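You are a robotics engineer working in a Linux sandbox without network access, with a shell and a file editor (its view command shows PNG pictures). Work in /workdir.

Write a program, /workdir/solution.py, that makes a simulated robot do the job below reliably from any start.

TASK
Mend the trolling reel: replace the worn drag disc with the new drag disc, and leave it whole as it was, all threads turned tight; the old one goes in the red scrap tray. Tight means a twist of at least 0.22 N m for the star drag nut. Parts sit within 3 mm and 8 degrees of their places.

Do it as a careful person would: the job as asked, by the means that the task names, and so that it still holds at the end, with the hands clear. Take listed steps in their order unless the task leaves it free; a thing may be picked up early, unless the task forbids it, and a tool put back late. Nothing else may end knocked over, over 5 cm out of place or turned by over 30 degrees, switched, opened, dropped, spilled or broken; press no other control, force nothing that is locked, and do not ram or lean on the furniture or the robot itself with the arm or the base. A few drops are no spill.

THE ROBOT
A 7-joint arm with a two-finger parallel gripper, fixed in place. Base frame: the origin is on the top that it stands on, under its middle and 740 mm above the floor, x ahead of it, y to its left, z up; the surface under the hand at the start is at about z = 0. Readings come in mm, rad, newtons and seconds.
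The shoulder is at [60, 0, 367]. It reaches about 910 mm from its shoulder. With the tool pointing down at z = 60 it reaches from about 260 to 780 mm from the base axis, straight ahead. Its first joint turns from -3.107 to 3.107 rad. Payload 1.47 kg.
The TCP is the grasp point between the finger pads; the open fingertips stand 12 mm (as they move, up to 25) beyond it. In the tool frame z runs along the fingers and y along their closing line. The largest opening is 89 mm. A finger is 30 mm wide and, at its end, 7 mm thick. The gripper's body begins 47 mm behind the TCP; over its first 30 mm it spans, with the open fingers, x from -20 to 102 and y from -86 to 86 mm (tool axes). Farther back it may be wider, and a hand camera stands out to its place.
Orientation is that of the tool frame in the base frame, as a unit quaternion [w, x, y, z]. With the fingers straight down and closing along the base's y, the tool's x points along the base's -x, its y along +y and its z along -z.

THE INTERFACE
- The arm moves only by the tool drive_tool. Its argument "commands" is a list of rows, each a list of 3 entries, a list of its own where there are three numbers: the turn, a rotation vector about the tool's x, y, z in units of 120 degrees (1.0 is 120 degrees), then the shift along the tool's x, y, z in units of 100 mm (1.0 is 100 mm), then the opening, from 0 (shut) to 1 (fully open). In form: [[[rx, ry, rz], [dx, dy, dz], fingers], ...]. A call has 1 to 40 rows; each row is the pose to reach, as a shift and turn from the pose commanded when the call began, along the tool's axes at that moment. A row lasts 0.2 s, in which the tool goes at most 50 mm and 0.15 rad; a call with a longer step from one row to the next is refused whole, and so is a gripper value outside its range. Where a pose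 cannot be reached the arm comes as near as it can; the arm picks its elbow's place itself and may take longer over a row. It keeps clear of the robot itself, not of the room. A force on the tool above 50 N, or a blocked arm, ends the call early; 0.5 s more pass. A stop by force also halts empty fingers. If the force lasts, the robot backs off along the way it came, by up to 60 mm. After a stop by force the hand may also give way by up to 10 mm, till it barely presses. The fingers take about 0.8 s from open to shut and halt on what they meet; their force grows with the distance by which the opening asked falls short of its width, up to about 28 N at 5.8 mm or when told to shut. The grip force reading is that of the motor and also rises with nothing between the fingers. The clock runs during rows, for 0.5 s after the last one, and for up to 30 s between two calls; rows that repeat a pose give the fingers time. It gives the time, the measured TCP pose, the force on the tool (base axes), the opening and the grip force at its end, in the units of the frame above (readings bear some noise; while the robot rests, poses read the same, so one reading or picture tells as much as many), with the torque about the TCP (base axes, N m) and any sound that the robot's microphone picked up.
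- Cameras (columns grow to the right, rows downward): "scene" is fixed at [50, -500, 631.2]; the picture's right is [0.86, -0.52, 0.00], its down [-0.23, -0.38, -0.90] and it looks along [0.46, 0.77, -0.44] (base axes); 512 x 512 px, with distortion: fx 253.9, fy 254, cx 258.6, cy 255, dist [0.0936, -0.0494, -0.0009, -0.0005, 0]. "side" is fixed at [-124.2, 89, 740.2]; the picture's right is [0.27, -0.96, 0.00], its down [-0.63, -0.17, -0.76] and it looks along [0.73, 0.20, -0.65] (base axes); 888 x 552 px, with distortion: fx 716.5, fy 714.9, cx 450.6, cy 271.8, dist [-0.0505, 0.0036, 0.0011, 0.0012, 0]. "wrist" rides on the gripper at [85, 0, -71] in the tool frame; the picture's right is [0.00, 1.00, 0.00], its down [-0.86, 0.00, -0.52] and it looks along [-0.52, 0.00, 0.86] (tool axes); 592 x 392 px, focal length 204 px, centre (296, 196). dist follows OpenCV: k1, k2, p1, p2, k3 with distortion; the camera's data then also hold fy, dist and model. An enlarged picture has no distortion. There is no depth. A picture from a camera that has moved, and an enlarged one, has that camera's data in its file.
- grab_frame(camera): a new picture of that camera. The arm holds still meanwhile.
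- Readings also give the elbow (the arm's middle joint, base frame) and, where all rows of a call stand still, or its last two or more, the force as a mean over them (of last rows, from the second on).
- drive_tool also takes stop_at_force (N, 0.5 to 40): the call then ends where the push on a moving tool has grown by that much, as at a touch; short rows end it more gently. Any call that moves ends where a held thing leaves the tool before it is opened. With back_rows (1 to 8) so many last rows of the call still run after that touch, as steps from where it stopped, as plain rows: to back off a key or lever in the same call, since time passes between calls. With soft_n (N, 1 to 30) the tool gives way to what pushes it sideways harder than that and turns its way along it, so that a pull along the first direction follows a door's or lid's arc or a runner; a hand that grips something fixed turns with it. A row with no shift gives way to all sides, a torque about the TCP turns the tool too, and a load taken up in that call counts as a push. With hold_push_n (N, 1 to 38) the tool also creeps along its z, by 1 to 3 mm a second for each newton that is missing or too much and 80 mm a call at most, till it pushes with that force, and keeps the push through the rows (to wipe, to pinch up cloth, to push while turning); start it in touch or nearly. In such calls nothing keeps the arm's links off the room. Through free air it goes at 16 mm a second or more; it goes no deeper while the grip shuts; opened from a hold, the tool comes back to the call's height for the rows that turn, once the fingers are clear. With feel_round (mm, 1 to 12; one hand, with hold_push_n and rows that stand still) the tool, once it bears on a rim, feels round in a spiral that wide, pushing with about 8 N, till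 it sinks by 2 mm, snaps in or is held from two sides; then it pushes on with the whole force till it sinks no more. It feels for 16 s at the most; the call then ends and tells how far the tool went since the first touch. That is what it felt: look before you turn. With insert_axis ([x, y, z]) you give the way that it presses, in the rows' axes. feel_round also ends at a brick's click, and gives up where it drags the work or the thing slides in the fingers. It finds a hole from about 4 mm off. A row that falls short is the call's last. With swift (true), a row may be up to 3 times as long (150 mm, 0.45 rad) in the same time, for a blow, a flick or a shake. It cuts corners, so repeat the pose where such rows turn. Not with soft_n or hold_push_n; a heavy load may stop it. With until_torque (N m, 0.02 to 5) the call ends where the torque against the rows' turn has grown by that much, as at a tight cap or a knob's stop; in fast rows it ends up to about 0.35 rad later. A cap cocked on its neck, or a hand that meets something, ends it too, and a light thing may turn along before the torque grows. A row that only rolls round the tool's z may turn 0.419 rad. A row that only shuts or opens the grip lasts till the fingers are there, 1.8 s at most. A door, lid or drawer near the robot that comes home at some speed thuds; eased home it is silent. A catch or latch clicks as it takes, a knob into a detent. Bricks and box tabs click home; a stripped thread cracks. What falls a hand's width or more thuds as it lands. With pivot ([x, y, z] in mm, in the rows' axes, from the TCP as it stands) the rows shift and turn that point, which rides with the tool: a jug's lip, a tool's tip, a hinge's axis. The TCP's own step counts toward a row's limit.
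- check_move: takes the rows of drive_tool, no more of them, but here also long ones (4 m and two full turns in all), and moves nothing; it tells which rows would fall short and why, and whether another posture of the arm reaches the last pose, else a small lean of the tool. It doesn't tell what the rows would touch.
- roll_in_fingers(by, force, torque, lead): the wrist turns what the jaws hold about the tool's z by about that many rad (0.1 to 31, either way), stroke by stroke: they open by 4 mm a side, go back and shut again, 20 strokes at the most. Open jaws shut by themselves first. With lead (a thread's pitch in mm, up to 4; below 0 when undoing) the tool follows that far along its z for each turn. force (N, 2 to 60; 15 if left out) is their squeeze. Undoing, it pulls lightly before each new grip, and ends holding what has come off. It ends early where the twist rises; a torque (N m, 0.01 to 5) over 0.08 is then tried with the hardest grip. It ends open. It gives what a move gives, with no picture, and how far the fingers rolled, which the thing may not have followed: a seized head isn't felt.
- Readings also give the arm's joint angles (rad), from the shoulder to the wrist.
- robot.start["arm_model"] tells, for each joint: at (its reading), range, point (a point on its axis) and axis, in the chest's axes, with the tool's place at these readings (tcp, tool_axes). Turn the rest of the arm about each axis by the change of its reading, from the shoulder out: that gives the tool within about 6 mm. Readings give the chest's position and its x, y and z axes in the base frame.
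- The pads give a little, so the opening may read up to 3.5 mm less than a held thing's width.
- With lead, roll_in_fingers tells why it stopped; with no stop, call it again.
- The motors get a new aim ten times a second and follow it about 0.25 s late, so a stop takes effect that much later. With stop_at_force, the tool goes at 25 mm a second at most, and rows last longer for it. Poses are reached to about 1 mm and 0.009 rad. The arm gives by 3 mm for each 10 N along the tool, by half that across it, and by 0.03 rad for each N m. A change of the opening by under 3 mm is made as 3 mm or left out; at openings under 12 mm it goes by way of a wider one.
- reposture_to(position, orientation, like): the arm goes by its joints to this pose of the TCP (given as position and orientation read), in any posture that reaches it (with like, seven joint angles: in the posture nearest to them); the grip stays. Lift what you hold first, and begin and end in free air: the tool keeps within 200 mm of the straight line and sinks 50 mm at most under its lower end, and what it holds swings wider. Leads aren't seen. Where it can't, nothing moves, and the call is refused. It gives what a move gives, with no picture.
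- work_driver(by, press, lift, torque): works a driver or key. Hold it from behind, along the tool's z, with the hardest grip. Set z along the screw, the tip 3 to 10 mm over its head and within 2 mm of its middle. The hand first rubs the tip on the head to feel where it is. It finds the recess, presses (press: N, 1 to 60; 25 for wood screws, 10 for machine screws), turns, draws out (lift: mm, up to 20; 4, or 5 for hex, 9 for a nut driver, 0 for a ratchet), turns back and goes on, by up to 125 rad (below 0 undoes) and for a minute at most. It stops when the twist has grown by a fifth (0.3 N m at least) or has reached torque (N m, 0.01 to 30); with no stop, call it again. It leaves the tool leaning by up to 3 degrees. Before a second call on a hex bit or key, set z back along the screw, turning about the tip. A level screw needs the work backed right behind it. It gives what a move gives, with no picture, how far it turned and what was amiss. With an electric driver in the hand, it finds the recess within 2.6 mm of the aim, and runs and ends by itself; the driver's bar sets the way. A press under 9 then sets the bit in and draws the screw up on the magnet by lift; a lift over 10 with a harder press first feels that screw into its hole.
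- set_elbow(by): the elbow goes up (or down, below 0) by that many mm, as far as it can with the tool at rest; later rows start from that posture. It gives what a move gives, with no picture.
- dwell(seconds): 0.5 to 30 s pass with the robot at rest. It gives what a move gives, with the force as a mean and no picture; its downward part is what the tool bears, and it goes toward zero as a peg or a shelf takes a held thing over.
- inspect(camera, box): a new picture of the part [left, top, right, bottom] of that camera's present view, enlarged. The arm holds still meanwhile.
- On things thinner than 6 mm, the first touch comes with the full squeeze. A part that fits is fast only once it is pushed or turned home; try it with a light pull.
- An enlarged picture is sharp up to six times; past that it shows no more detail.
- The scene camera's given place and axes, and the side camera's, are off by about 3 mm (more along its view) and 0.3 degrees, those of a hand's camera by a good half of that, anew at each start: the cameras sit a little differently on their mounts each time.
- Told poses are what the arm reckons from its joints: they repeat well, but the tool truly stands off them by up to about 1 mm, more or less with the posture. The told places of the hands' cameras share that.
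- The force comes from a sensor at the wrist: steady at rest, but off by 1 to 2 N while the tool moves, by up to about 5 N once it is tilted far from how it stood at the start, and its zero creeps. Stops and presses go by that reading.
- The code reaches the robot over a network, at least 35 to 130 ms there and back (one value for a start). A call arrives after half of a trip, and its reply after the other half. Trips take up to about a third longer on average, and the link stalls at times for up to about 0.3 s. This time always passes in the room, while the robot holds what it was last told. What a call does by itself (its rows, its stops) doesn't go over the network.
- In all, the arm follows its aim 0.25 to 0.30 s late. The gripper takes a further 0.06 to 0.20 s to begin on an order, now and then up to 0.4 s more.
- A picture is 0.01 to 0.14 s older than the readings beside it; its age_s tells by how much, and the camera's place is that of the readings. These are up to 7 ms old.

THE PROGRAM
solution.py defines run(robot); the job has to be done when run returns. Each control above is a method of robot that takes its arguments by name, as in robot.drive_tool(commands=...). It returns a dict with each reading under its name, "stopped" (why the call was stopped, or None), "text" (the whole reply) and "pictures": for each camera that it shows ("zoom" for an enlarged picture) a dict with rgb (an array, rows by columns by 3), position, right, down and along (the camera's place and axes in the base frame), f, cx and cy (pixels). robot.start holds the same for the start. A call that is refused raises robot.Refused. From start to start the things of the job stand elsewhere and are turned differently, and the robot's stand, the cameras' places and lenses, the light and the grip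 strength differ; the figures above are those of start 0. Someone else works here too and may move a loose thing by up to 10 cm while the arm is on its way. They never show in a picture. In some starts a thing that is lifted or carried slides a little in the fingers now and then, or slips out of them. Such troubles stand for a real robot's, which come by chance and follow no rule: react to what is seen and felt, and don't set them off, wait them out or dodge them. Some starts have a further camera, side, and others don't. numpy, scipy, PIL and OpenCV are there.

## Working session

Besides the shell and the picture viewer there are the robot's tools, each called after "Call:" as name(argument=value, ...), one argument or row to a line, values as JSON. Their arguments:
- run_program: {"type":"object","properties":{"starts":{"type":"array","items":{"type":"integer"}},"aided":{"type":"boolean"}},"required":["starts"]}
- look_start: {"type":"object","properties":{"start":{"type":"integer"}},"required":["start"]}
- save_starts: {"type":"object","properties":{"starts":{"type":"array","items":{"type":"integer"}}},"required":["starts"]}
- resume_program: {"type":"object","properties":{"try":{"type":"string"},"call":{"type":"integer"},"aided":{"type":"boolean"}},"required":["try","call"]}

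Start 0 reads:
clock: 0.0
position: [242.9, 397.1, 415.1]
orientation: [0.0, 0.0, 1.0, 0.0]
wrist_force: [-0.1, -0.1, 0.0]
ft_torque: [0.02, -0.02, 0.0]
width: 88.8
grip_force: 0.0
joint angles: [1.014, -0.145, 0.115, 1.944, 0.017, 1.34, -2.018]
elbow: [59.9, 11.0, 664.1]
chest position: [-0.0, -0.0, 367.1]
chest axes: [[1.0, -0.0002, 0.0], [0.0002, 1.0, 0.0], [0.0, 0.0, 1.0]]
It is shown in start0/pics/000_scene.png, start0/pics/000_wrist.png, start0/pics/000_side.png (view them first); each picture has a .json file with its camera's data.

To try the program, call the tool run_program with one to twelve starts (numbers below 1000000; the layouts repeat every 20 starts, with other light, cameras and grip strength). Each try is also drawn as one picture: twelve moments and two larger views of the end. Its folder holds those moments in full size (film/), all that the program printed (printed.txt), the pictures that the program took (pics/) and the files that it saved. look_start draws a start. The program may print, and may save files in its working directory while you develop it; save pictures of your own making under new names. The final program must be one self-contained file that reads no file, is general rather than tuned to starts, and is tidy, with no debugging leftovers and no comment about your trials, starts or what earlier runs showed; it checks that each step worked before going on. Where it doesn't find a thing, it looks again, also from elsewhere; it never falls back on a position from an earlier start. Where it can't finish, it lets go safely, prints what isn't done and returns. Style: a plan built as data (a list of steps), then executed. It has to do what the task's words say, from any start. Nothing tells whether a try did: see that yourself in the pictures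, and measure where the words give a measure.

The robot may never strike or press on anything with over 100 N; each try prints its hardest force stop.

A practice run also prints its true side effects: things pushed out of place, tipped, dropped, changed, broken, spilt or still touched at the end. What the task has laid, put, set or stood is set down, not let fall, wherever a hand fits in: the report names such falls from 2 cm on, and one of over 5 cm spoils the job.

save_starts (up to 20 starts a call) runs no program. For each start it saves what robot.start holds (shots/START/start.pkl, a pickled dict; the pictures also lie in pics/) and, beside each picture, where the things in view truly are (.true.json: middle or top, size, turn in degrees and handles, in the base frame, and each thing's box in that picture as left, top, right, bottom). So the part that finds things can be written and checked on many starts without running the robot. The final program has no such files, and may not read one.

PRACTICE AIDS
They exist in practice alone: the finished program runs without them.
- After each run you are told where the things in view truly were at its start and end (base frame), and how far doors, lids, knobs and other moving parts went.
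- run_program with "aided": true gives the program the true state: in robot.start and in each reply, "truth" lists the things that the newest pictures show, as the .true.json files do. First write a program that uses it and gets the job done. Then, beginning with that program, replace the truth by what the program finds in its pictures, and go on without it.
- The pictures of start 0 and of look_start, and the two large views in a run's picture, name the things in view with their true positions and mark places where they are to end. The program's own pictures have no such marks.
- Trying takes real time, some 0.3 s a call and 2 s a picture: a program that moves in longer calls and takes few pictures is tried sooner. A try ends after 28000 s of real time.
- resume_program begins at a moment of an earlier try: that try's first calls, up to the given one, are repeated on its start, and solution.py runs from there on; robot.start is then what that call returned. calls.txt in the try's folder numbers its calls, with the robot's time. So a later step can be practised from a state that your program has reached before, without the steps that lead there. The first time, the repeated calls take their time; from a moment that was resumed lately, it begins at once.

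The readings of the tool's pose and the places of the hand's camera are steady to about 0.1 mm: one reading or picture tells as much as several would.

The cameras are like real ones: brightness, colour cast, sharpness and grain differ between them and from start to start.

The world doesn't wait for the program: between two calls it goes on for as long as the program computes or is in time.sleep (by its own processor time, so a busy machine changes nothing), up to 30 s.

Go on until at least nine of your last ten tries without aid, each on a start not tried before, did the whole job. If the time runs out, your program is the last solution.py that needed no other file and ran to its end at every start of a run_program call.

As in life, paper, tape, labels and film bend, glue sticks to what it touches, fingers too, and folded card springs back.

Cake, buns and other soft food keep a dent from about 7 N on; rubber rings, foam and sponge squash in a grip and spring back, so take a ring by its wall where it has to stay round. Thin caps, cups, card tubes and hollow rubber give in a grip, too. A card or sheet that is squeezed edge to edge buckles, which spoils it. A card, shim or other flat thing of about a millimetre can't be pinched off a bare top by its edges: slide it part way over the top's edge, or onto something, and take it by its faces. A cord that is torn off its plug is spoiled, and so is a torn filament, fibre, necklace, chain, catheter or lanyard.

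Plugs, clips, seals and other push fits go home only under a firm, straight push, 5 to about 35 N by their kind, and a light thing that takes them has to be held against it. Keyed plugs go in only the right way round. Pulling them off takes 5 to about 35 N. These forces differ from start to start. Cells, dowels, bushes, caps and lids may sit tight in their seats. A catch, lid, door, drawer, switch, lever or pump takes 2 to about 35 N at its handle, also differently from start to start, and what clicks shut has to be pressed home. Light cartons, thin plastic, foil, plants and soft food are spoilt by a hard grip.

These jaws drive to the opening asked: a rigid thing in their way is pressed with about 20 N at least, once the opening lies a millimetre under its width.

```bash
cd /workdir; ls -laR . | head -50; cat start0/pics/*.json; nproc; free -g; python3 -V
```

```text
.:
total 16
drwxr-xr-x  4 agent agent 4096 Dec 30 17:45 .
drwxr-xr-x 22 root  root  4096 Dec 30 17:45 ..
drwxr-xr-x  2 agent agent 4096 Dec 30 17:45 pics
drwxr-xr-x  3 agent agent 4096 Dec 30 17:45 start0

./pics:
total 8
drwxr-xr-x 2 agent agent 4096 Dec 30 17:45 .
drwxr-xr-x 4 agent agent 4096 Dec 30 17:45 ..

./start0:
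total 12
drwxr-xr-x 3 agent agent 4096 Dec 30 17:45 .
drwxr-xr-x 4 agent agent 4096 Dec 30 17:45 ..
drwxr-xr-x 2 agent agent 4096 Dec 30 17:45 pics

./start0/pics:
total 1400
drwxr-xr-x 2 agent agent   4096 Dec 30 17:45 .
drwxr-xr-x 3 agent agent   4096 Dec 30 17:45 ..
-rw-r--r-- 1 agent agent    275 Jan  1  1970 000_scene.json
-rw-r--r-- 1 agent agent 352428 Jan  1  1970 000_scene.png
-rw-r--r-- 1 agent agent    272 Jan  1  1970 000_side.json
-rw-r--r-- 1 agent agent 735225 Jan  1  1970 000_side.png
-rw-r--r-- 1 agent agent    189 Jan  1  1970 000_wrist.json
-rw-r--r-- 1 agent agent 317618 Jan  1  1970 000_wrist.png
{"position": [50.0, -500.0, 631.2], "right": [0.8561, -0.5169, 0.0], "down": [-0.2268, -0.3756, -0.8986], "along": [0.4645, 0.7693, -0.4388], "f": 253.9, "cx": 258.6, "cy": 255.0, "fy": 254.0, "dist": [0.0936, -0.0494, -0.0009, -0.0005, 0], "model": "radial", "age_s": 0.028}{"position": [-124.2, 89.0, 740.2], "right": [0.2668, -0.9637, 0.0], "down": [-0.6269, -0.1736, -0.7595], "along": [0.732, 0.2027, -0.6505], "f": 716.5, "cx": 450.6, "cy": 271.8, "fy": 714.9, "dist": [-0.0505, 0.0036, 0.0011, 0.0012, 0], "model": "radial", "age_s": 0.051}{"position": [158.2, 397.4, 484.1], "right": [-0.0015, 1.0, 0.0022], "down": [0.8564, 0.0, 0.5163], "along": [0.5163, 0.0028, -0.8564], "f": 204.4, "cx": 296.0, "cy": 196.0, "age_s": 0.048}2
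               total        used        free      shared  buff/cache   available
Mem:               3           0           3           0           0           3
Swap:              0           0           0
Python 3.13.15
```

View /workdir/start0/pics/000_scene.png

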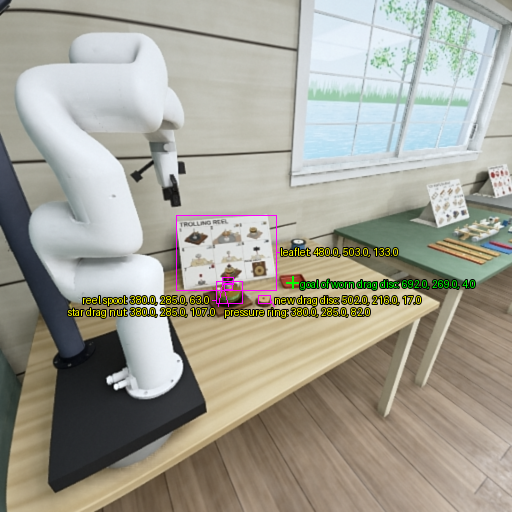

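View /workdir/start0/pics/000_wrist.png

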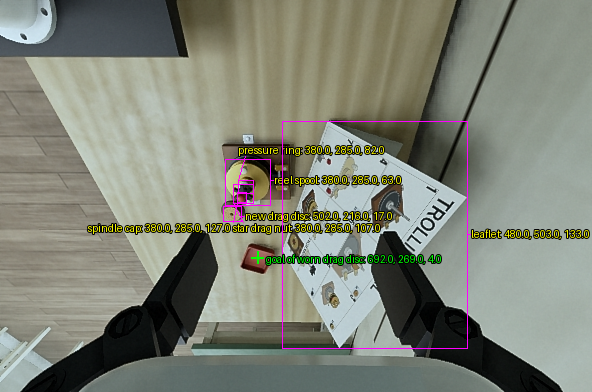

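View /workdir/start0/pics/000_side.png

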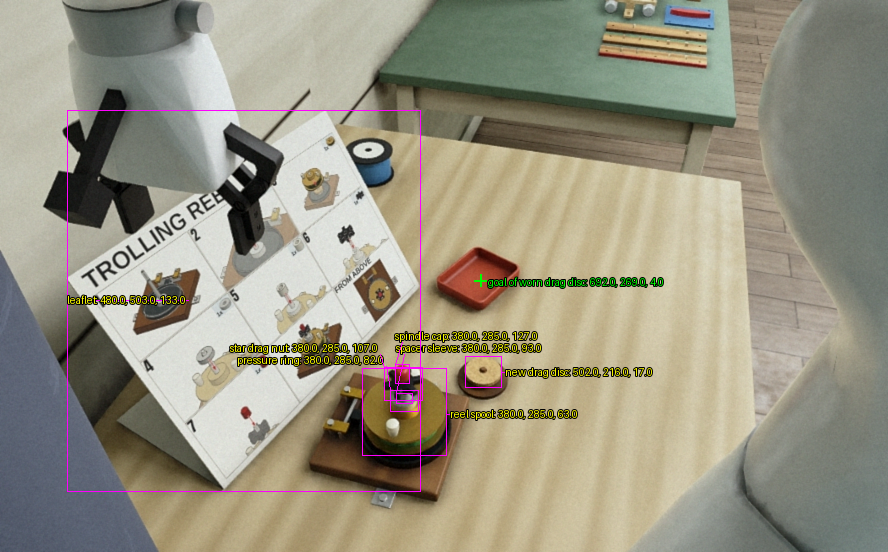

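Call:
save_starts(
  starts=[0,1,2,3,4,5,6,7,8,9,10,11,12,13,14,15,16,17,18,19],
)

```text
shots/0: start.pkl, pics/000_scene.true.json, pics/000_wrist.true.json, pics/000_side.true.json
shots/1: start.pkl, pics/000_scene.true.json, pics/000_wrist.true.json, pics/000_side.true.json
shots/2: start.pkl, pics/000_scene.true.json, pics/000_wrist.true.json, pics/000_side.true.json
shots/3: start.pkl, pics/000_scene.true.json, pics/000_wrist.true.json, pics/000_side.true.json
shots/4: start.pkl, pics/000_scene.true.json, pics/000_wrist.true.json, pics/000_side.true.json
shots/5: start.pkl, pics/000_scene.true.json, pics/000_wrist.true.json, pics/000_side.true.json
shots/6: start.pkl, pics/000_scene.true.json, pics/000_wrist.true.json, pics/000_side.true.json
shots/7: start.pkl, pics/000_scene.true.json, pics/000_wrist.true.json, pics/000_side.true.json
shots/8: start.pkl, pics/000_scene.true.json, pics/000_wrist.true.json, pics/000_side.true.json
shots/9: start.pkl, pics/000_scene.true.json, pics/000_wrist.true.json, pics/000_side.true.json
shots/10: start.pkl, pics/000_scene.true.json, pics/000_wrist.true.json, pics/000_side.true.json
shots/11: start.pkl, pics/000_scene.true.json, pics/000_wrist.true.json, pics/000_side.true.json
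shots/12: start.pkl, pics/000_scene.true.json, pics/000_wrist.true.json, pics/000_side.true.json
shots/13: start.pkl, pics/000_scene.true.json, pics/000_wrist.true.json, pics/000_side.true.json
shots/14: start.pkl, pics/000_scene.true.json, pics/000_wrist.true.json, pics/000_side.true.json
shots/15: start.pkl, pics/000_scene.true.json, pics/000_wrist.true.json, pics/000_side.true.json
shots/16: start.pkl, pics/000_scene.true.json, pics/000_wrist.true.json, pics/000_side.true.json
shots/17: start.pkl, pics/000_scene.true.json, pics/000_wrist.true.json, pics/000_side.true.json
shots/18: start.pkl, pics/000_scene.true.json, pics/000_wrist.true.json, pics/000_side.true.json
shots/19: start.pkl, pics/000_scene.true.json, pics/000_wrist.true.json, pics/000_side.true.json
```

```bash
cd /workdir; ls -R shots | head -40; cat shots/0/pics/*.true.json
```

```text
shots:
0
1
10
11
12
13
14
15
16
17
18
19
2
3
4
5
6
7
8
9

shots/0:
pics
start.pkl

shots/0/pics:
000_scene.json
000_scene.png
000_scene.true.json
000_side.json
000_side.png
000_side.true.json
000_wrist.json
000_wrist.png
000_wrist.true.json

shots/1:
pics
start.pkl
{"time_s": 0.0, "things": [{"name": "new drag disc", "centre": [502.0, 216.0, 17.0], "size": [48.0, 46.0, 6.0], "yaw": -30.0, "tilt": 0, "foot_top_z": [14.0, 20.0], "box": [258, 295, 270, 303]}, {"name": "reel spool", "centre": [380.0, 285.0, 63.0], "size": [100.0, 100.0, 46.0], "yaw": 0.0, "tilt": 0, "foot_top_z": [40.0, 86.0], "box": [216, 281, 242, 303]}, {"name": "pressure ring", "centre": [380.0, 285.0, 82.0], "size": [32.0, 30.0, 8.0], "yaw": 0.0, "tilt": 0, "foot_top_z": [78.0, 86.0], "box": [224, 283, 232, 289]}, {"name": "spacer sleeve", "centre": [380.0, 285.0, 93.0], "size": [20.0, 20.0, 14.0], "yaw": 0.0, "tilt": 0, "foot_top_z": [86.0, 100.0]}, {"name":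 "star drag nut", "centre": [380.0, 285.0, 107.0], "size": [44.0, 42.0, 14.0], "yaw": 0.0, "tilt": 0, "foot_top_z": [100.0, 114.0], "box": [222, 277, 233, 284]}, {"name": "spindle cap", "centre": [380.0, 285.0, 127.0], "size": [16.0, 16.0, 16.0], "yaw": 0.0, "tilt": 0, "foot_top_z": [119.0, 135.0]}, {"name": "red scrap tray inside", "top": [692.0, 269.0, 4.0], "size": [94.0, 74.0], "yaw": -23.0}, {"name": "leaflet", "centre": [480.0, 503.0, 133.0], "size": [420.0, 193.0, 265.0], "yaw": -16.0, "tilt": 0, "foot_top_z": [0.0, 265.0], "box": [176, 215, 276, 290]}]}{"time_s": 0.0, "things": [{"name": "new drag disc", "centre": [502.0, 216.0, 17.0], "size": [48.0, 46.0, 6.0], "yaw": -30.0, "tilt": 0, "foot_top_z": [14.0, 20.0], "box": [465, 356, 501, 387]}, {"name": "reel spool", "centre": [380.0, 285.0, 63.0], "size": [100.0, 100.0, 46.0], "yaw": 0.0, "tilt": 0, "foot_top_z": [40.0, 86.0], "box": [362, 368, 446, 455]}, {"name": "pressure ring", "centre": [380.0, 285.0, 82.0], "size": [32.0, 30.0, 8.0], "yaw": 0.0, "tilt": 0, "foot_top_z": [78.0, 86.0], "box": [390, 390, 418, 411]}, {"name": "spacer sleeve", "centre": [380.0, 285.0, 93.0], "size": [20.0, 20.0, 14.0], "yaw": 0.0, "tilt": 0, "foot_top_z": [86.0, 100.0], "box": [396, 393, 412, 403]}, {"name": "star drag nut", "centre": [380.0, 285.0, 107.0], "size": [44.0, 42.0, 14.0], "yaw": 0.0, "tilt": 0, "foot_top_z": [100.0, 114.0], "box": [384, 367, 422, 400]}, {"name": "spindle cap", "centre": [380.0, 285.0, 127.0], "size": [16.0, 16.0, 16.0], "yaw": 0.0, "tilt": 0, "foot_top_z": [119.0, 135.0], "box": [395, 364, 409, 383]}, {"name": "red scrap tray inside", "top": [692.0, 269.0, 4.0], "size": [94.0, 74.0], "yaw": -23.0}, {"name": "leaflet", "centre": [480.0, 503.0, 133.0], "size": [420.0, 193.0, 265.0], "yaw": -16.0, "tilt":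 0, "foot_top_z": [0.0, 265.0], "box": [67, 110, 420, 491]}]}{"time_s": 0.0, "things": [{"name": "new drag disc", "centre": [502.0, 216.0, 17.0], "size": [48.0, 46.0, 6.0], "yaw": -30.0, "tilt": 0, "foot_top_z": [14.0, 20.0], "box": [223, 206, 241, 221]}, {"name": "reel spool", "centre": [380.0, 285.0, 63.0], "size": [100.0, 100.0, 46.0], "yaw": 0.0, "tilt": 0, "foot_top_z": [40.0, 86.0], "box": [225, 159, 270, 205]}, {"name": "pressure ring", "centre": [380.0, 285.0, 82.0], "size": [32.0, 30.0, 8.0], "yaw": 0.0, "tilt": 0, "foot_top_z": [78.0, 86.0], "box": [238, 180, 253, 193]}, {"name": "spacer sleeve", "centre": [380.0, 285.0, 93.0], "size": [20.0, 20.0, 14.0], "yaw": 0.0, "tilt": 0, "foot_top_z": [86.0, 100.0]}, {"name": "star drag nut", "centre": [380.0, 285.0, 107.0], "size": [44.0, 42.0, 14.0], "yaw": 0.0, "tilt": 0, "foot_top_z": [100.0, 114.0], "box": [233, 184, 253, 203]}, {"name": "spindle cap", "centre": [380.0, 285.0, 127.0], "size": [16.0, 16.0, 16.0], "yaw": 0.0, "tilt": 0, "foot_top_z": [119.0, 135.0], "box": [237, 192, 246, 202]}, {"name": "red scrap tray inside", "top": [692.0, 269.0, 4.0], "size": [94.0, 74.0], "yaw": -23.0}, {"name": "leaflet", "centre": [480.0, 503.0, 133.0], "size": [420.0, 193.0, 265.0], "yaw": -16.0, "tilt": 0, "foot_top_z": [0.0, 265.0], "box": [282, 121, 467, 348]}]}
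```

```bash
cd /workdir; cat > summ.py <<'E'
import json,pickle,glob,numpy as np
for s in range(20):
    st=pickle.load(open(f'shots/{s}/start.pkl','rb'))
    th={}
    for f in glob.glob(f'shots/{s}/pics/*.true.json'):
        for t in json.load(open(f))['things']: th[t['name']]=t
    print('---',s,st['position'],st['orientation'],list(st['pictures']))
    for n,t in th.items(): print('   ',n,t.get('centre',t.get('top')),t['size'],t['yaw'],t.get('foot_top_z'))
st=pickle.load(open('shots/0/start.pkl','rb'))
for k,v in st.items():
    if k!='pictures': print(k,v)
print({k:(v if k!='rgb' else v.shape) for k,v in st['pictures']['wrist'].items()})
E
python3 summ.py
```

```text
--- 0 [242.9, 397.1, 415.1] [0.0, 0.0, 1.0, 0.0] ['scene', 'wrist', 'side']
    new drag disc [502.0, 216.0, 17.0] [48.0, 46.0, 6.0] -30.0 [14.0, 20.0]
    reel spool [380.0, 285.0, 63.0] [100.0, 100.0, 46.0] 0.0 [40.0, 86.0]
    pressure ring [380.0, 285.0, 82.0] [32.0, 30.0, 8.0] 0.0 [78.0, 86.0]
    spacer sleeve [380.0, 285.0, 93.0] [20.0, 20.0, 14.0] 0.0 [86.0, 100.0]
    star drag nut [380.0, 285.0, 107.0] [44.0, 42.0, 14.0] 0.0 [100.0, 114.0]
    spindle cap [380.0, 285.0, 127.0] [16.0, 16.0, 16.0] 0.0 [119.0, 135.0]
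    red scrap tray inside [692.0, 269.0, 4.0] [94.0, 74.0] -23.0 None
    leaflet [480.0, 503.0, 133.0] [420.0, 193.0, 265.0] -16.0 [0.0, 265.0]
--- 1 [413.3, 207.6, 370.6] [-0.002, 0.001, 1.0, 0.001] ['scene', 'wrist', 'side']
    new drag disc [536.0, 239.0, 17.0] [48.0, 46.0, 6.0] 3.0 [14.0, 20.0]
    reel spool [330.0, 285.0, 63.0] [100.0, 100.0, 46.0] 0.0 [40.0, 86.0]
    pressure ring [330.0, 285.0, 82.0] [32.0, 30.0, 8.0] 0.0 [78.0, 86.0]
    spacer sleeve [330.0, 285.0, 93.0] [20.0, 20.0, 14.0] 0.0 [86.0, 100.0]
    star drag nut [330.0, 285.0, 107.0] [44.0, 42.0, 14.0] 0.0 [100.0, 114.0]
    spindle cap [330.0, 285.0, 127.0] [16.0, 16.0, 16.0] 0.0 [119.0, 135.0]
    red scrap tray inside [667.0, 361.0, 4.0] [94.0, 74.0] -3.0 None
    peg stand [536.0, 239.0, 12.0] [68.0, 68.0, 24.0] 3.0 [0.0, 24.0]
    leaflet [352.0, 506.0, 133.0] [420.0, 193.0, 265.0] 1.0 [0.0, 265.0]
--- 2 [-96.0, -497.0, 348.9] [0.001, 0.001, 1.0, 0.001] ['scene', 'wrist', 'side']
    new drag disc [274.0, -542.0, 17.0] [48.0, 46.0, 6.0] -85.0 [14.0, 20.0]
    reel spool [285.0, -330.0, 63.0] [100.0, 100.0, 46.0] -90.0 [40.0, 86.0]
    pressure ring [285.0, -330.0, 82.0] [32.0, 30.0, 8.0] -90.0 [78.0, 86.0]
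    spacer sleeve [285.0, -330.0, 93.0] [20.0, 20.0, 14.0] -90.0 [86.0, 100.0]
    star drag nut [285.0, -330.0, 107.0] [44.0, 42.0, 14.0] -90.0 [100.0, 114.0]
    spindle cap [285.0, -330.0, 127.0] [16.0, 16.0, 16.0] -90.0 [119.0, 135.0]
    red scrap tray inside [214.0, -694.0, 4.0] [94.0, 74.0] -76.0 None
--- 3 [360.0, -232.3, 320.2] [0.0, 0.0, 1.0, 0.0] ['scene', 'wrist', 'side']
    new drag disc [230.0, -495.0, 17.0] [48.0, 46.0, 6.0] -106.0 [14.0, 20.0]
    reel spool [285.0, -330.0, 63.0] [100.0, 100.0, 46.0] -90.0 [40.0, 86.0]
    pressure ring [285.0, -330.0, 82.0] [32.0, 30.0, 8.0] -90.0 [78.0, 86.0]
    spacer sleeve [285.0, -330.0, 93.0] [20.0, 20.0, 14.0] -90.0 [86.0, 100.0]
    star drag nut [285.0, -330.0, 107.0] [44.0, 42.0, 14.0] -90.0 [100.0, 114.0]
    spindle cap [285.0, -330.0, 127.0] [16.0, 16.0, 16.0] -90.0 [119.0, 135.0]
    red scrap tray inside [267.0, -670.0, 4.0] [94.0, 74.0] -69.0 None
    leaflet [543.0, -305.0, 133.0] [420.0, 193.0, 265.0] -93.0 [0.0, 265.0]
    peg stand [230.0, -495.0, 12.0] [68.0, 68.0, 24.0] -106.0 [0.0, 24.0]
--- 4 [459.1, -57.1, 320.4] [0.0, 0.0, 1.0, 0.0] ['scene', 'wrist', 'side']
    new drag disc [511.0, 120.0, 17.0] [48.0, 46.0, 6.0] -12.0 [14.0, 20.0]
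    reel spool [330.0, 185.0, 63.0] [100.0, 100.0, 46.0] 0.0 [40.0, 86.0]
    pressure ring [330.0, 185.0, 82.0] [32.0, 30.0, 8.0] 0.0 [78.0, 86.0]
    spacer sleeve [330.0, 185.0, 93.0] [20.0, 20.0, 14.0] 0.0 [86.0, 100.0]
    star drag nut [330.0, 185.0, 107.0] [44.0, 42.0, 14.0] 0.0 [100.0, 114.0]
    spindle cap [330.0, 185.0, 127.0] [16.0, 16.0, 16.0] 0.0 [119.0, 135.0]
    red scrap tray inside [663.0, 278.0, 4.0] [94.0, 74.0] 15.0 None
    peg stand [511.0, 120.0, 12.0] [68.0, 68.0, 24.0] -12.0 [0.0, 24.0]
--- 5 [389.6, 86.1, 381.2] [0.0, 0.0, 1.0, 0.0] ['scene', 'wrist', 'side']
    new drag disc [558.0, 307.0, 17.0] [48.0, 46.0, 6.0] -8.0 [14.0, 20.0]
    reel spool [380.0, 285.0, 63.0] [100.0, 100.0, 46.0] 0.0 [40.0, 86.0]
    pressure ring [380.0, 285.0, 82.0] [32.0, 30.0, 8.0] 0.0 [78.0, 86.0]
    spacer sleeve [380.0, 285.0, 93.0] [20.0, 20.0, 14.0] 0.0 [86.0, 100.0]
    star drag nut [380.0, 285.0, 107.0] [44.0, 42.0, 14.0] 0.0 [100.0, 114.0]
    spindle cap [380.0, 285.0, 127.0] [16.0, 16.0, 16.0] 0.0 [119.0, 135.0]
    red scrap tray inside [561.0, 131.0, 4.0] [94.0, 74.0] 27.0 None
    red scrap tray [561.0, 131.0, 11.0] [110.0, 90.0, 22.0] 27.0 [0.0, 22.0]
--- 6 [377.5, 295.5, 418.3] [0.0, -0.002, 1.0, 0.0] ['scene', 'wrist', 'side']
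    new drag disc [184.0, 627.0, 17.0] [48.0, 46.0, 6.0] 58.0 [14.0, 20.0]
    reel spool [102.0, 506.0, 63.0] [100.0, 100.0, 46.0] 45.0 [40.0, 86.0]
    pressure ring [102.0, 506.0, 82.0] [32.0, 30.0, 8.0] 45.0 [78.0, 86.0]
    spacer sleeve [102.0, 506.0, 93.0] [20.0, 20.0, 14.0] 45.0 [86.0, 100.0]
    star drag nut [102.0, 506.0, 107.0] [44.0, 42.0, 14.0] 45.0 [100.0, 114.0]
    spindle cap [102.0, 506.0, 127.0] [16.0, 16.0, 16.0] 45.0 [119.0, 135.0]
    red scrap tray inside [344.0, 558.0, 4.0] [94.0, 74.0] 38.0 None
--- 7 [253.1, 287.9, 337.0] [0.0, 0.0, 1.0, 0.0] ['scene', 'wrist', 'side']
    new drag disc [502.0, 336.0, 17.0] [48.0, 46.0, 6.0] -18.0 [14.0, 20.0]
    reel spool [330.0, 285.0, 63.0] [100.0, 100.0, 46.0] 0.0 [40.0, 86.0]
    pressure ring [330.0, 285.0, 82.0] [32.0, 30.0, 8.0] 0.0 [78.0, 86.0]
    spacer sleeve [330.0, 285.0, 93.0] [20.0, 20.0, 14.0] 0.0 [86.0, 100.0]
    star drag nut [330.0, 285.0, 107.0] [44.0, 42.0, 14.0] 0.0 [100.0, 114.0]
    spindle cap [330.0, 285.0, 127.0] [16.0, 16.0, 16.0] 0.0 [119.0, 135.0]
    red scrap tray inside [695.0, 225.0, 4.0] [94.0, 74.0] 14.0 None
    leaflet [263.0, 551.0, 133.0] [420.0, 193.0, 265.0] 6.0 [0.0, 265.0]
    peg stand [502.0, 336.0, 12.0] [68.0, 68.0, 24.0] -18.0 [0.0, 24.0]
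--- 8 [474.8, 244.5, 410.9] [0.0, 0.0, 1.0, 0.0] ['scene', 'wrist', 'side']
    new drag disc [499.0, 121.0, 17.0] [48.0, 46.0, 6.0] 32.0 [14.0, 20.0]
    reel spool [330.0, 185.0, 63.0] [100.0, 100.0, 46.0] 0.0 [40.0, 86.0]
    pressure ring [330.0, 185.0, 82.0] [32.0, 30.0, 8.0] 0.0 [78.0, 86.0]
    spacer sleeve [330.0, 185.0, 93.0] [20.0, 20.0, 14.0] 0.0 [86.0, 100.0]
    star drag nut [330.0, 185.0, 107.0] [44.0, 42.0, 14.0] 0.0 [100.0, 114.0]
    spindle cap [330.0, 185.0, 127.0] [16.0, 16.0, 16.0] 0.0 [119.0, 135.0]
    red scrap tray inside [674.0, 105.0, 4.0] [94.0, 74.0] 8.0 None
    leaflet [405.0, 458.0, 133.0] [420.0, 193.0, 265.0] 2.0 [0.0, 265.0]
    peg stand [499.0, 121.0, 12.0] [68.0, 68.0, 24.0] 32.0 [0.0, 24.0]
--- 9 [283.7, 311.6, 320.5] [0.0, 0.0, 1.0, 0.0] ['scene', 'wrist', 'side']
    new drag disc [499.0, 171.0, 17.0] [48.0, 46.0, 6.0] 12.0 [14.0, 20.0]
    reel spool [330.0, 235.0, 63.0] [100.0, 100.0, 46.0] 0.0 [40.0, 86.0]
    pressure ring [330.0, 235.0, 82.0] [32.0, 30.0, 8.0] 0.0 [78.0, 86.0]
    spacer sleeve [330.0, 235.0, 93.0] [20.0, 20.0, 14.0] 0.0 [86.0, 100.0]
    star drag nut [330.0, 235.0, 107.0] [44.0, 42.0, 14.0] 0.0 [100.0, 114.0]
    spindle cap [330.0, 235.0, 127.0] [16.0, 16.0, 16.0] 0.0 [119.0, 135.0]
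    red scrap tray inside [705.0, 286.0, 4.0] [94.0, 74.0] 9.0 None
    leaflet [459.0, 490.0, 133.0] [420.0, 193.0, 265.0] -5.0 [0.0, 265.0]
    peg stand [499.0, 171.0, 12.0] [68.0, 68.0, 24.0] 12.0 [0.0, 24.0]
--- 10 [-20.3, 451.9, 342.5] [0.0, 0.0, 1.0, 0.001] ['scene', 'wrist', 'side']
    new drag disc [312.0, 344.0, 17.0] [48.0, 46.0, 6.0] -107.0 [14.0, 20.0]
    reel spool [285.0, 570.0, 63.0] [100.0, 100.0, 46.0] -90.0 [40.0, 86.0]
    pressure ring [285.0, 570.0, 82.0] [32.0, 30.0, 8.0] -90.0 [78.0, 86.0]
    spacer sleeve [285.0, 570.0, 93.0] [20.0, 20.0, 14.0] -90.0 [86.0, 100.0]
    star drag nut [285.0, 570.0, 107.0] [44.0, 42.0, 14.0] -90.0 [100.0, 114.0]
    spindle cap [285.0, 570.0, 127.0] [16.0, 16.0, 16.0] -90.0 [119.0, 135.0]
    red scrap tray inside [403.0, 227.0, 4.0] [94.0, 74.0] -94.0 None
--- 11 [401.8, 351.4, 392.6] [0.0, 0.0, 1.0, -0.001] ['scene', 'wrist', 'side']
    new drag disc [496.0, 332.0, 17.0] [48.0, 46.0, 6.0] -27.0 [14.0, 20.0]
    reel spool [330.0, 285.0, 63.0] [100.0, 100.0, 46.0] 0.0 [40.0, 86.0]
    pressure ring [330.0, 285.0, 82.0] [32.0, 30.0, 8.0] 0.0 [78.0, 86.0]
    spacer sleeve [330.0, 285.0, 93.0] [20.0, 20.0, 14.0] 0.0 [86.0, 100.0]
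    star drag nut [330.0, 285.0, 107.0] [44.0, 42.0, 14.0] 0.0 [100.0, 114.0]
    spindle cap [330.0, 285.0, 127.0] [16.0, 16.0, 16.0] 0.0 [119.0, 135.0]
    red scrap tray inside [665.0, 301.0, 4.0] [94.0, 74.0] 3.0 None
    leaflet [348.0, 523.0, 133.0] [420.0, 193.0, 265.0] -9.0 [0.0, 265.0]
    peg stand [496.0, 332.0, 12.0] [68.0, 68.0, 24.0] -27.0 [0.0, 24.0]
--- 12 [381.4, 89.4, 393.6] [0.0, 0.001, 1.0, 0.0] ['scene', 'wrist', 'side']
    new drag disc [512.0, 275.0, 17.0] [48.0, 46.0, 6.0] -29.0 [14.0, 20.0]
    reel spool [330.0, 285.0, 63.0] [100.0, 100.0, 46.0] 0.0 [40.0, 86.0]
    pressure ring [330.0, 285.0, 82.0] [32.0, 30.0, 8.0] 0.0 [78.0, 86.0]
    spacer sleeve [330.0, 285.0, 93.0] [20.0, 20.0, 14.0] 0.0 [86.0, 100.0]
    star drag nut [330.0, 285.0, 107.0] [44.0, 42.0, 14.0] 0.0 [100.0, 114.0]
    spindle cap [330.0, 285.0, 127.0] [16.0, 16.0, 16.0] 0.0 [119.0, 135.0]
    red scrap tray inside [635.0, 281.0, 4.0] [94.0, 74.0] -8.0 None
--- 13 [253.5, 376.6, 356.9] [0.0, 0.0, 1.0, 0.0] ['scene', 'wrist', 'side']
    new drag disc [487.0, 164.0, 17.0] [48.0, 46.0, 6.0] 36.0 [14.0, 20.0]
    reel spool [330.0, 235.0, 63.0] [100.0, 100.0, 46.0] 0.0 [40.0, 86.0]
    pressure ring [330.0, 235.0, 82.0] [32.0, 30.0, 8.0] 0.0 [78.0, 86.0]
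    spacer sleeve [330.0, 235.0, 93.0] [20.0, 20.0, 14.0] 0.0 [86.0, 100.0]
    star drag nut [330.0, 235.0, 107.0] [44.0, 42.0, 14.0] 0.0 [100.0, 114.0]
    spindle cap [330.0, 235.0, 127.0] [16.0, 16.0, 16.0] 0.0 [119.0, 135.0]
    red scrap tray inside [709.0, 217.0, 4.0] [94.0, 74.0] 31.0 None
    leaflet [419.0, 447.0, 133.0] [420.0, 193.0, 265.0] -8.0 [0.0, 265.0]
--- 14 [497.0, -8.9, 356.8] [0.0, -0.001, 1.0, 0.0] ['scene', 'wrist', 'side']
    new drag disc [551.0, -446.0, 17.0] [48.0, 46.0, 6.0] -33.0 [14.0, 20.0]
    reel spool [435.0, -315.0, 63.0] [100.0, 100.0, 46.0] -45.0 [40.0, 86.0]
    pressure ring [435.0, -315.0, 82.0] [32.0, 30.0, 8.0] -45.0 [78.0, 86.0]
    spacer sleeve [435.0, -315.0, 93.0] [20.0, 20.0, 14.0] -45.0 [86.0, 100.0]
    star drag nut [435.0, -315.0, 107.0] [44.0, 42.0, 14.0] -45.0 [100.0, 114.0]
    spindle cap [435.0, -315.0, 127.0] [16.0, 16.0, 16.0] -45.0 [119.0, 135.0]
    red scrap tray inside [435.0, -517.0, 4.0] [94.0, 74.0] -78.0 None
    leaflet [517.0, -77.0, 133.0] [420.0, 193.0, 265.0] -39.0 [0.0, 265.0]
--- 15 [344.2, 317.4, 416.6] [0.0, 0.0, 1.0, 0.0] ['scene', 'wrist', 'side']
    new drag disc [455.0, 239.0, 17.0] [48.0, 46.0, 6.0] -21.0 [14.0, 20.0]
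    reel spool [280.0, 285.0, 63.0] [100.0, 100.0, 46.0] 0.0 [40.0, 86.0]
    pressure ring [280.0, 285.0, 82.0] [32.0, 30.0, 8.0] 0.0 [78.0, 86.0]
    spacer sleeve [280.0, 285.0, 93.0] [20.0, 20.0, 14.0] 0.0 [86.0, 100.0]
    star drag nut [280.0, 285.0, 107.0] [44.0, 42.0, 14.0] 0.0 [100.0, 114.0]
    spindle cap [280.0, 285.0, 127.0] [16.0, 16.0, 16.0] 0.0 [119.0, 135.0]
    red scrap tray inside [623.0, 312.0, 4.0] [94.0, 74.0] -33.0 None
    leaflet [180.0, 497.0, 133.0] [420.0, 193.0, 265.0] 2.0 [0.0, 265.0]
    peg stand [455.0, 239.0, 12.0] [68.0, 68.0, 24.0] -21.0 [0.0, 24.0]
--- 16 [372.4, 119.3, 386.1] [-0.002, 0.001, 1.0, 0.0] ['scene', 'wrist', 'side']
    new drag disc [493.0, 345.0, 17.0] [48.0, 46.0, 6.0] 28.0 [14.0, 20.0]
    reel spool [330.0, 285.0, 63.0] [100.0, 100.0, 46.0] 0.0 [40.0, 86.0]
    pressure ring [330.0, 285.0, 82.0] [32.0, 30.0, 8.0] 0.0 [78.0, 86.0]
    spacer sleeve [330.0, 285.0, 93.0] [20.0, 20.0, 14.0] 0.0 [86.0, 100.0]
    star drag nut [330.0, 285.0, 107.0] [44.0, 42.0, 14.0] 0.0 [100.0, 114.0]
    spindle cap [330.0, 285.0, 127.0] [16.0, 16.0, 16.0] 0.0 [119.0, 135.0]
    red scrap tray inside [685.0, 317.0, 4.0] [94.0, 74.0] -22.0 None
--- 17 [371.3, 126.7, 389.6] [0.001, 0.001, 1.0, 0.0] ['scene', 'wrist', 'side']
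    new drag disc [518.0, 211.0, 17.0] [48.0, 46.0, 6.0] 4.0 [14.0, 20.0]
    reel spool [330.0, 285.0, 63.0] [100.0, 100.0, 46.0] 0.0 [40.0, 86.0]
    pressure ring [330.0, 285.0, 82.0] [32.0, 30.0, 8.0] 0.0 [78.0, 86.0]
    spacer sleeve [330.0, 285.0, 93.0] [20.0, 20.0, 14.0] 0.0 [86.0, 100.0]
    star drag nut [330.0, 285.0, 107.0] [44.0, 42.0, 14.0] 0.0 [100.0, 114.0]
    spindle cap [330.0, 285.0, 127.0] [16.0, 16.0, 16.0] 0.0 [119.0, 135.0]
    red scrap tray inside [639.0, 233.0, 4.0] [94.0, 74.0] -8.0 None
    peg stand [518.0, 211.0, 12.0] [68.0, 68.0, 24.0] 4.0 [0.0, 24.0]
--- 18 [385.6, 68.0, 371.6] [0.001, 0.001, 1.0, 0.0] ['scene', 'wrist', 'side']
    new drag disc [567.0, 274.0, 17.0] [48.0, 46.0, 6.0] 8.0 [14.0, 20.0]
    reel spool [380.0, 285.0, 63.0] [100.0, 100.0, 46.0] 0.0 [40.0, 86.0]
    pressure ring [380.0, 285.0, 82.0] [32.0, 30.0, 8.0] 0.0 [78.0, 86.0]
    spacer sleeve [380.0, 285.0, 93.0] [20.0, 20.0, 14.0] 0.0 [86.0, 100.0]
    star drag nut [380.0, 285.0, 107.0] [44.0, 42.0, 14.0] 0.0 [100.0, 114.0]
    spindle cap [380.0, 285.0, 127.0] [16.0, 16.0, 16.0] 0.0 [119.0, 135.0]
    red scrap tray inside [702.0, 189.0, 4.0] [94.0, 74.0] 29.0 None
--- 19 [455.0, -85.3, 332.0] [0.0, 0.0, 1.0, 0.0] ['scene', 'wrist', 'side']
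    new drag disc [425.0, 168.0, 17.0] [48.0, 46.0, 6.0] 36.0 [14.0, 20.0]
    reel spool [280.0, 235.0, 63.0] [100.0, 100.0, 46.0] 0.0 [40.0, 86.0]
    pressure ring [280.0, 235.0, 82.0] [32.0, 30.0, 8.0] 0.0 [78.0, 86.0]
    spacer sleeve [280.0, 235.0, 93.0] [20.0, 20.0, 14.0] 0.0 [86.0, 100.0]
    star drag nut [280.0, 235.0, 107.0] [44.0, 42.0, 14.0] 0.0 [100.0, 114.0]
    spindle cap [280.0, 235.0, 127.0] [16.0, 16.0, 16.0] 0.0 [119.0, 135.0]
    red scrap tray inside [644.0, 207.0, 4.0] [94.0, 74.0] -3.0 None
    peg stand [425.0, 168.0, 12.0] [68.0, 68.0, 24.0] 36.0 [0.0, 24.0]
stopped None
text clock: 0.0
position: [242.9, 397.1, 415.1]
orientation: [0.0, 0.0, 1.0, 0.0]
wrist_force: [-0.1, -0.1, 0.0]
ft_torque: [0.02, -0.02, 0.0]
width: 88.8
grip_force: 0.0
joint angles: [1.014, -0.145, 0.115, 1.944, 0.017, 1.34, -2.018]
elbow: [59.9, 11.0, 664.1]
chest position: [-0.0, -0.0, 367.1]
chest axes: [[1.0, -0.0002, 0.0], [0.0002, 1.0, 0.0], [0.0, 0.0, 1.0]]
clock 0.0
position [242.9, 397.1, 415.1]
orientation [0.0, 0.0, 1.0, 0.0]
wrist_force [-0.1, -0.1, 0.0]
ft_torque [0.02, -0.02, 0.0]
width 88.8
grip_force 0.0
joint angles [1.014, -0.145, 0.115, 1.944, 0.017, 1.34, -2.018]
elbow [59.9, 11.0, 664.1]
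chest position [-0.0, -0.0, 367.1]
chest axes [[1.0, -0.0002, 0.0], [0.0002, 1.0, 0.0], [0.0, 0.0, 1.0]]
arm_model {'at': [1.01421, -0.14504, 0.11502, 1.94517, 0.01763, 1.34006, -2.01725], 'range': [[-3.05433, 3.05433], [-2.02458, 2.05949], [-3.05433, 3.05433], [-0.05236, 3.15905], [-3.05433, 3.05433], [-1.65806, 3.10669], [-3.05433, 3.05433]], 'point': [[60.0, 0.0, 0.0], [60.0, 0.0, 0.0], [37.6, -36.0, 290.0], [59.8, 11.0, 297.5], [210.2, 328.3, 294.8], [210.2, 328.3, 294.8], [243.0, 396.9, 197.8]], 'axis': [[0.0, 0.0, 1.0], [-0.8491, 0.5283, 0.0], [-0.0763, -0.1227, 0.9895], [-0.9035, 0.4283, -0.0166], [0.4205, 0.8781, -0.2282], [-0.9019, 0.432, 0.0006], [-0.0003, 0.0007, -1.0]], 'slides': [False, False, False, False, False, False, False], 'tcp': [243.0, 397.0, 48.0], 'tool_axes': [[-1.0, 0.0003, 0.0003], [0.0003, 1.0, 0.0007], [-0.0003, 0.0007, -1.0]]}
{'position': array([158.2, 397.4, 484.1]), 'right': array([-0.0015,  1.    ,  0.0022]), 'down': array([0.8564, 0.    , 0.5163]), 'along': array([ 0.5163,  0.0028, -0.8564]), 'f': 204.4, 'cx': 296.0, 'cy': 196.0, 'age_s': 0.048, 'rgb': (392, 592, 3)}
```

```bash
cd /workdir; mkdir -p v; cat > mont.py <<'E'
import sys,cv2,numpy as np
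def mont(files,out,cols,w):
    ims=[]
    for f in files:
        im=cv2.imread(f) if isinstance(f,str) else f
        h=int(im.shape[0]*w/im.shape[1]); ims.append(cv2.resize(im,(w,h),interpolation=cv2.INTER_AREA if w<im.shape[1] else cv2.INTER_CUBIC))
    H=max(i.shape[0] for i in ims)
    rows=(len(ims)+cols-1)//cols
    M=np.zeros((rows*H,cols*w,3),np.uint8)
    for k,i in enumerate(ims):
        M[k//cols*H:k//cols*H+i.shape[0],k%cols*w:k%cols*w+w]=i
        cv2.putText(M,str(k),(k%cols*w+3,k//cols*H+16),0,0.55,(0,255,255),2)
    cv2.imwrite(out,M)
if __name__=='__main__':
    mont(sys.argv[4:],sys.argv[1],int(sys.argv[2]),int(sys.argv[3]))
E
python3 mont.py v/side.png 4 480 $(for i in $(seq 0 19); do echo shots/$i/pics/000_side.png; done)
python3 mont.py v/wrist.png 4 480 $(for i in $(seq 0 19); do echo shots/$i/pics/000_wrist.png; done)
python3 mont.py v/scene.png 5 384 $(for i in $(seq 0 19); do echo shots/$i/pics/000_scene.png; done)
```

```text
(no output)
```

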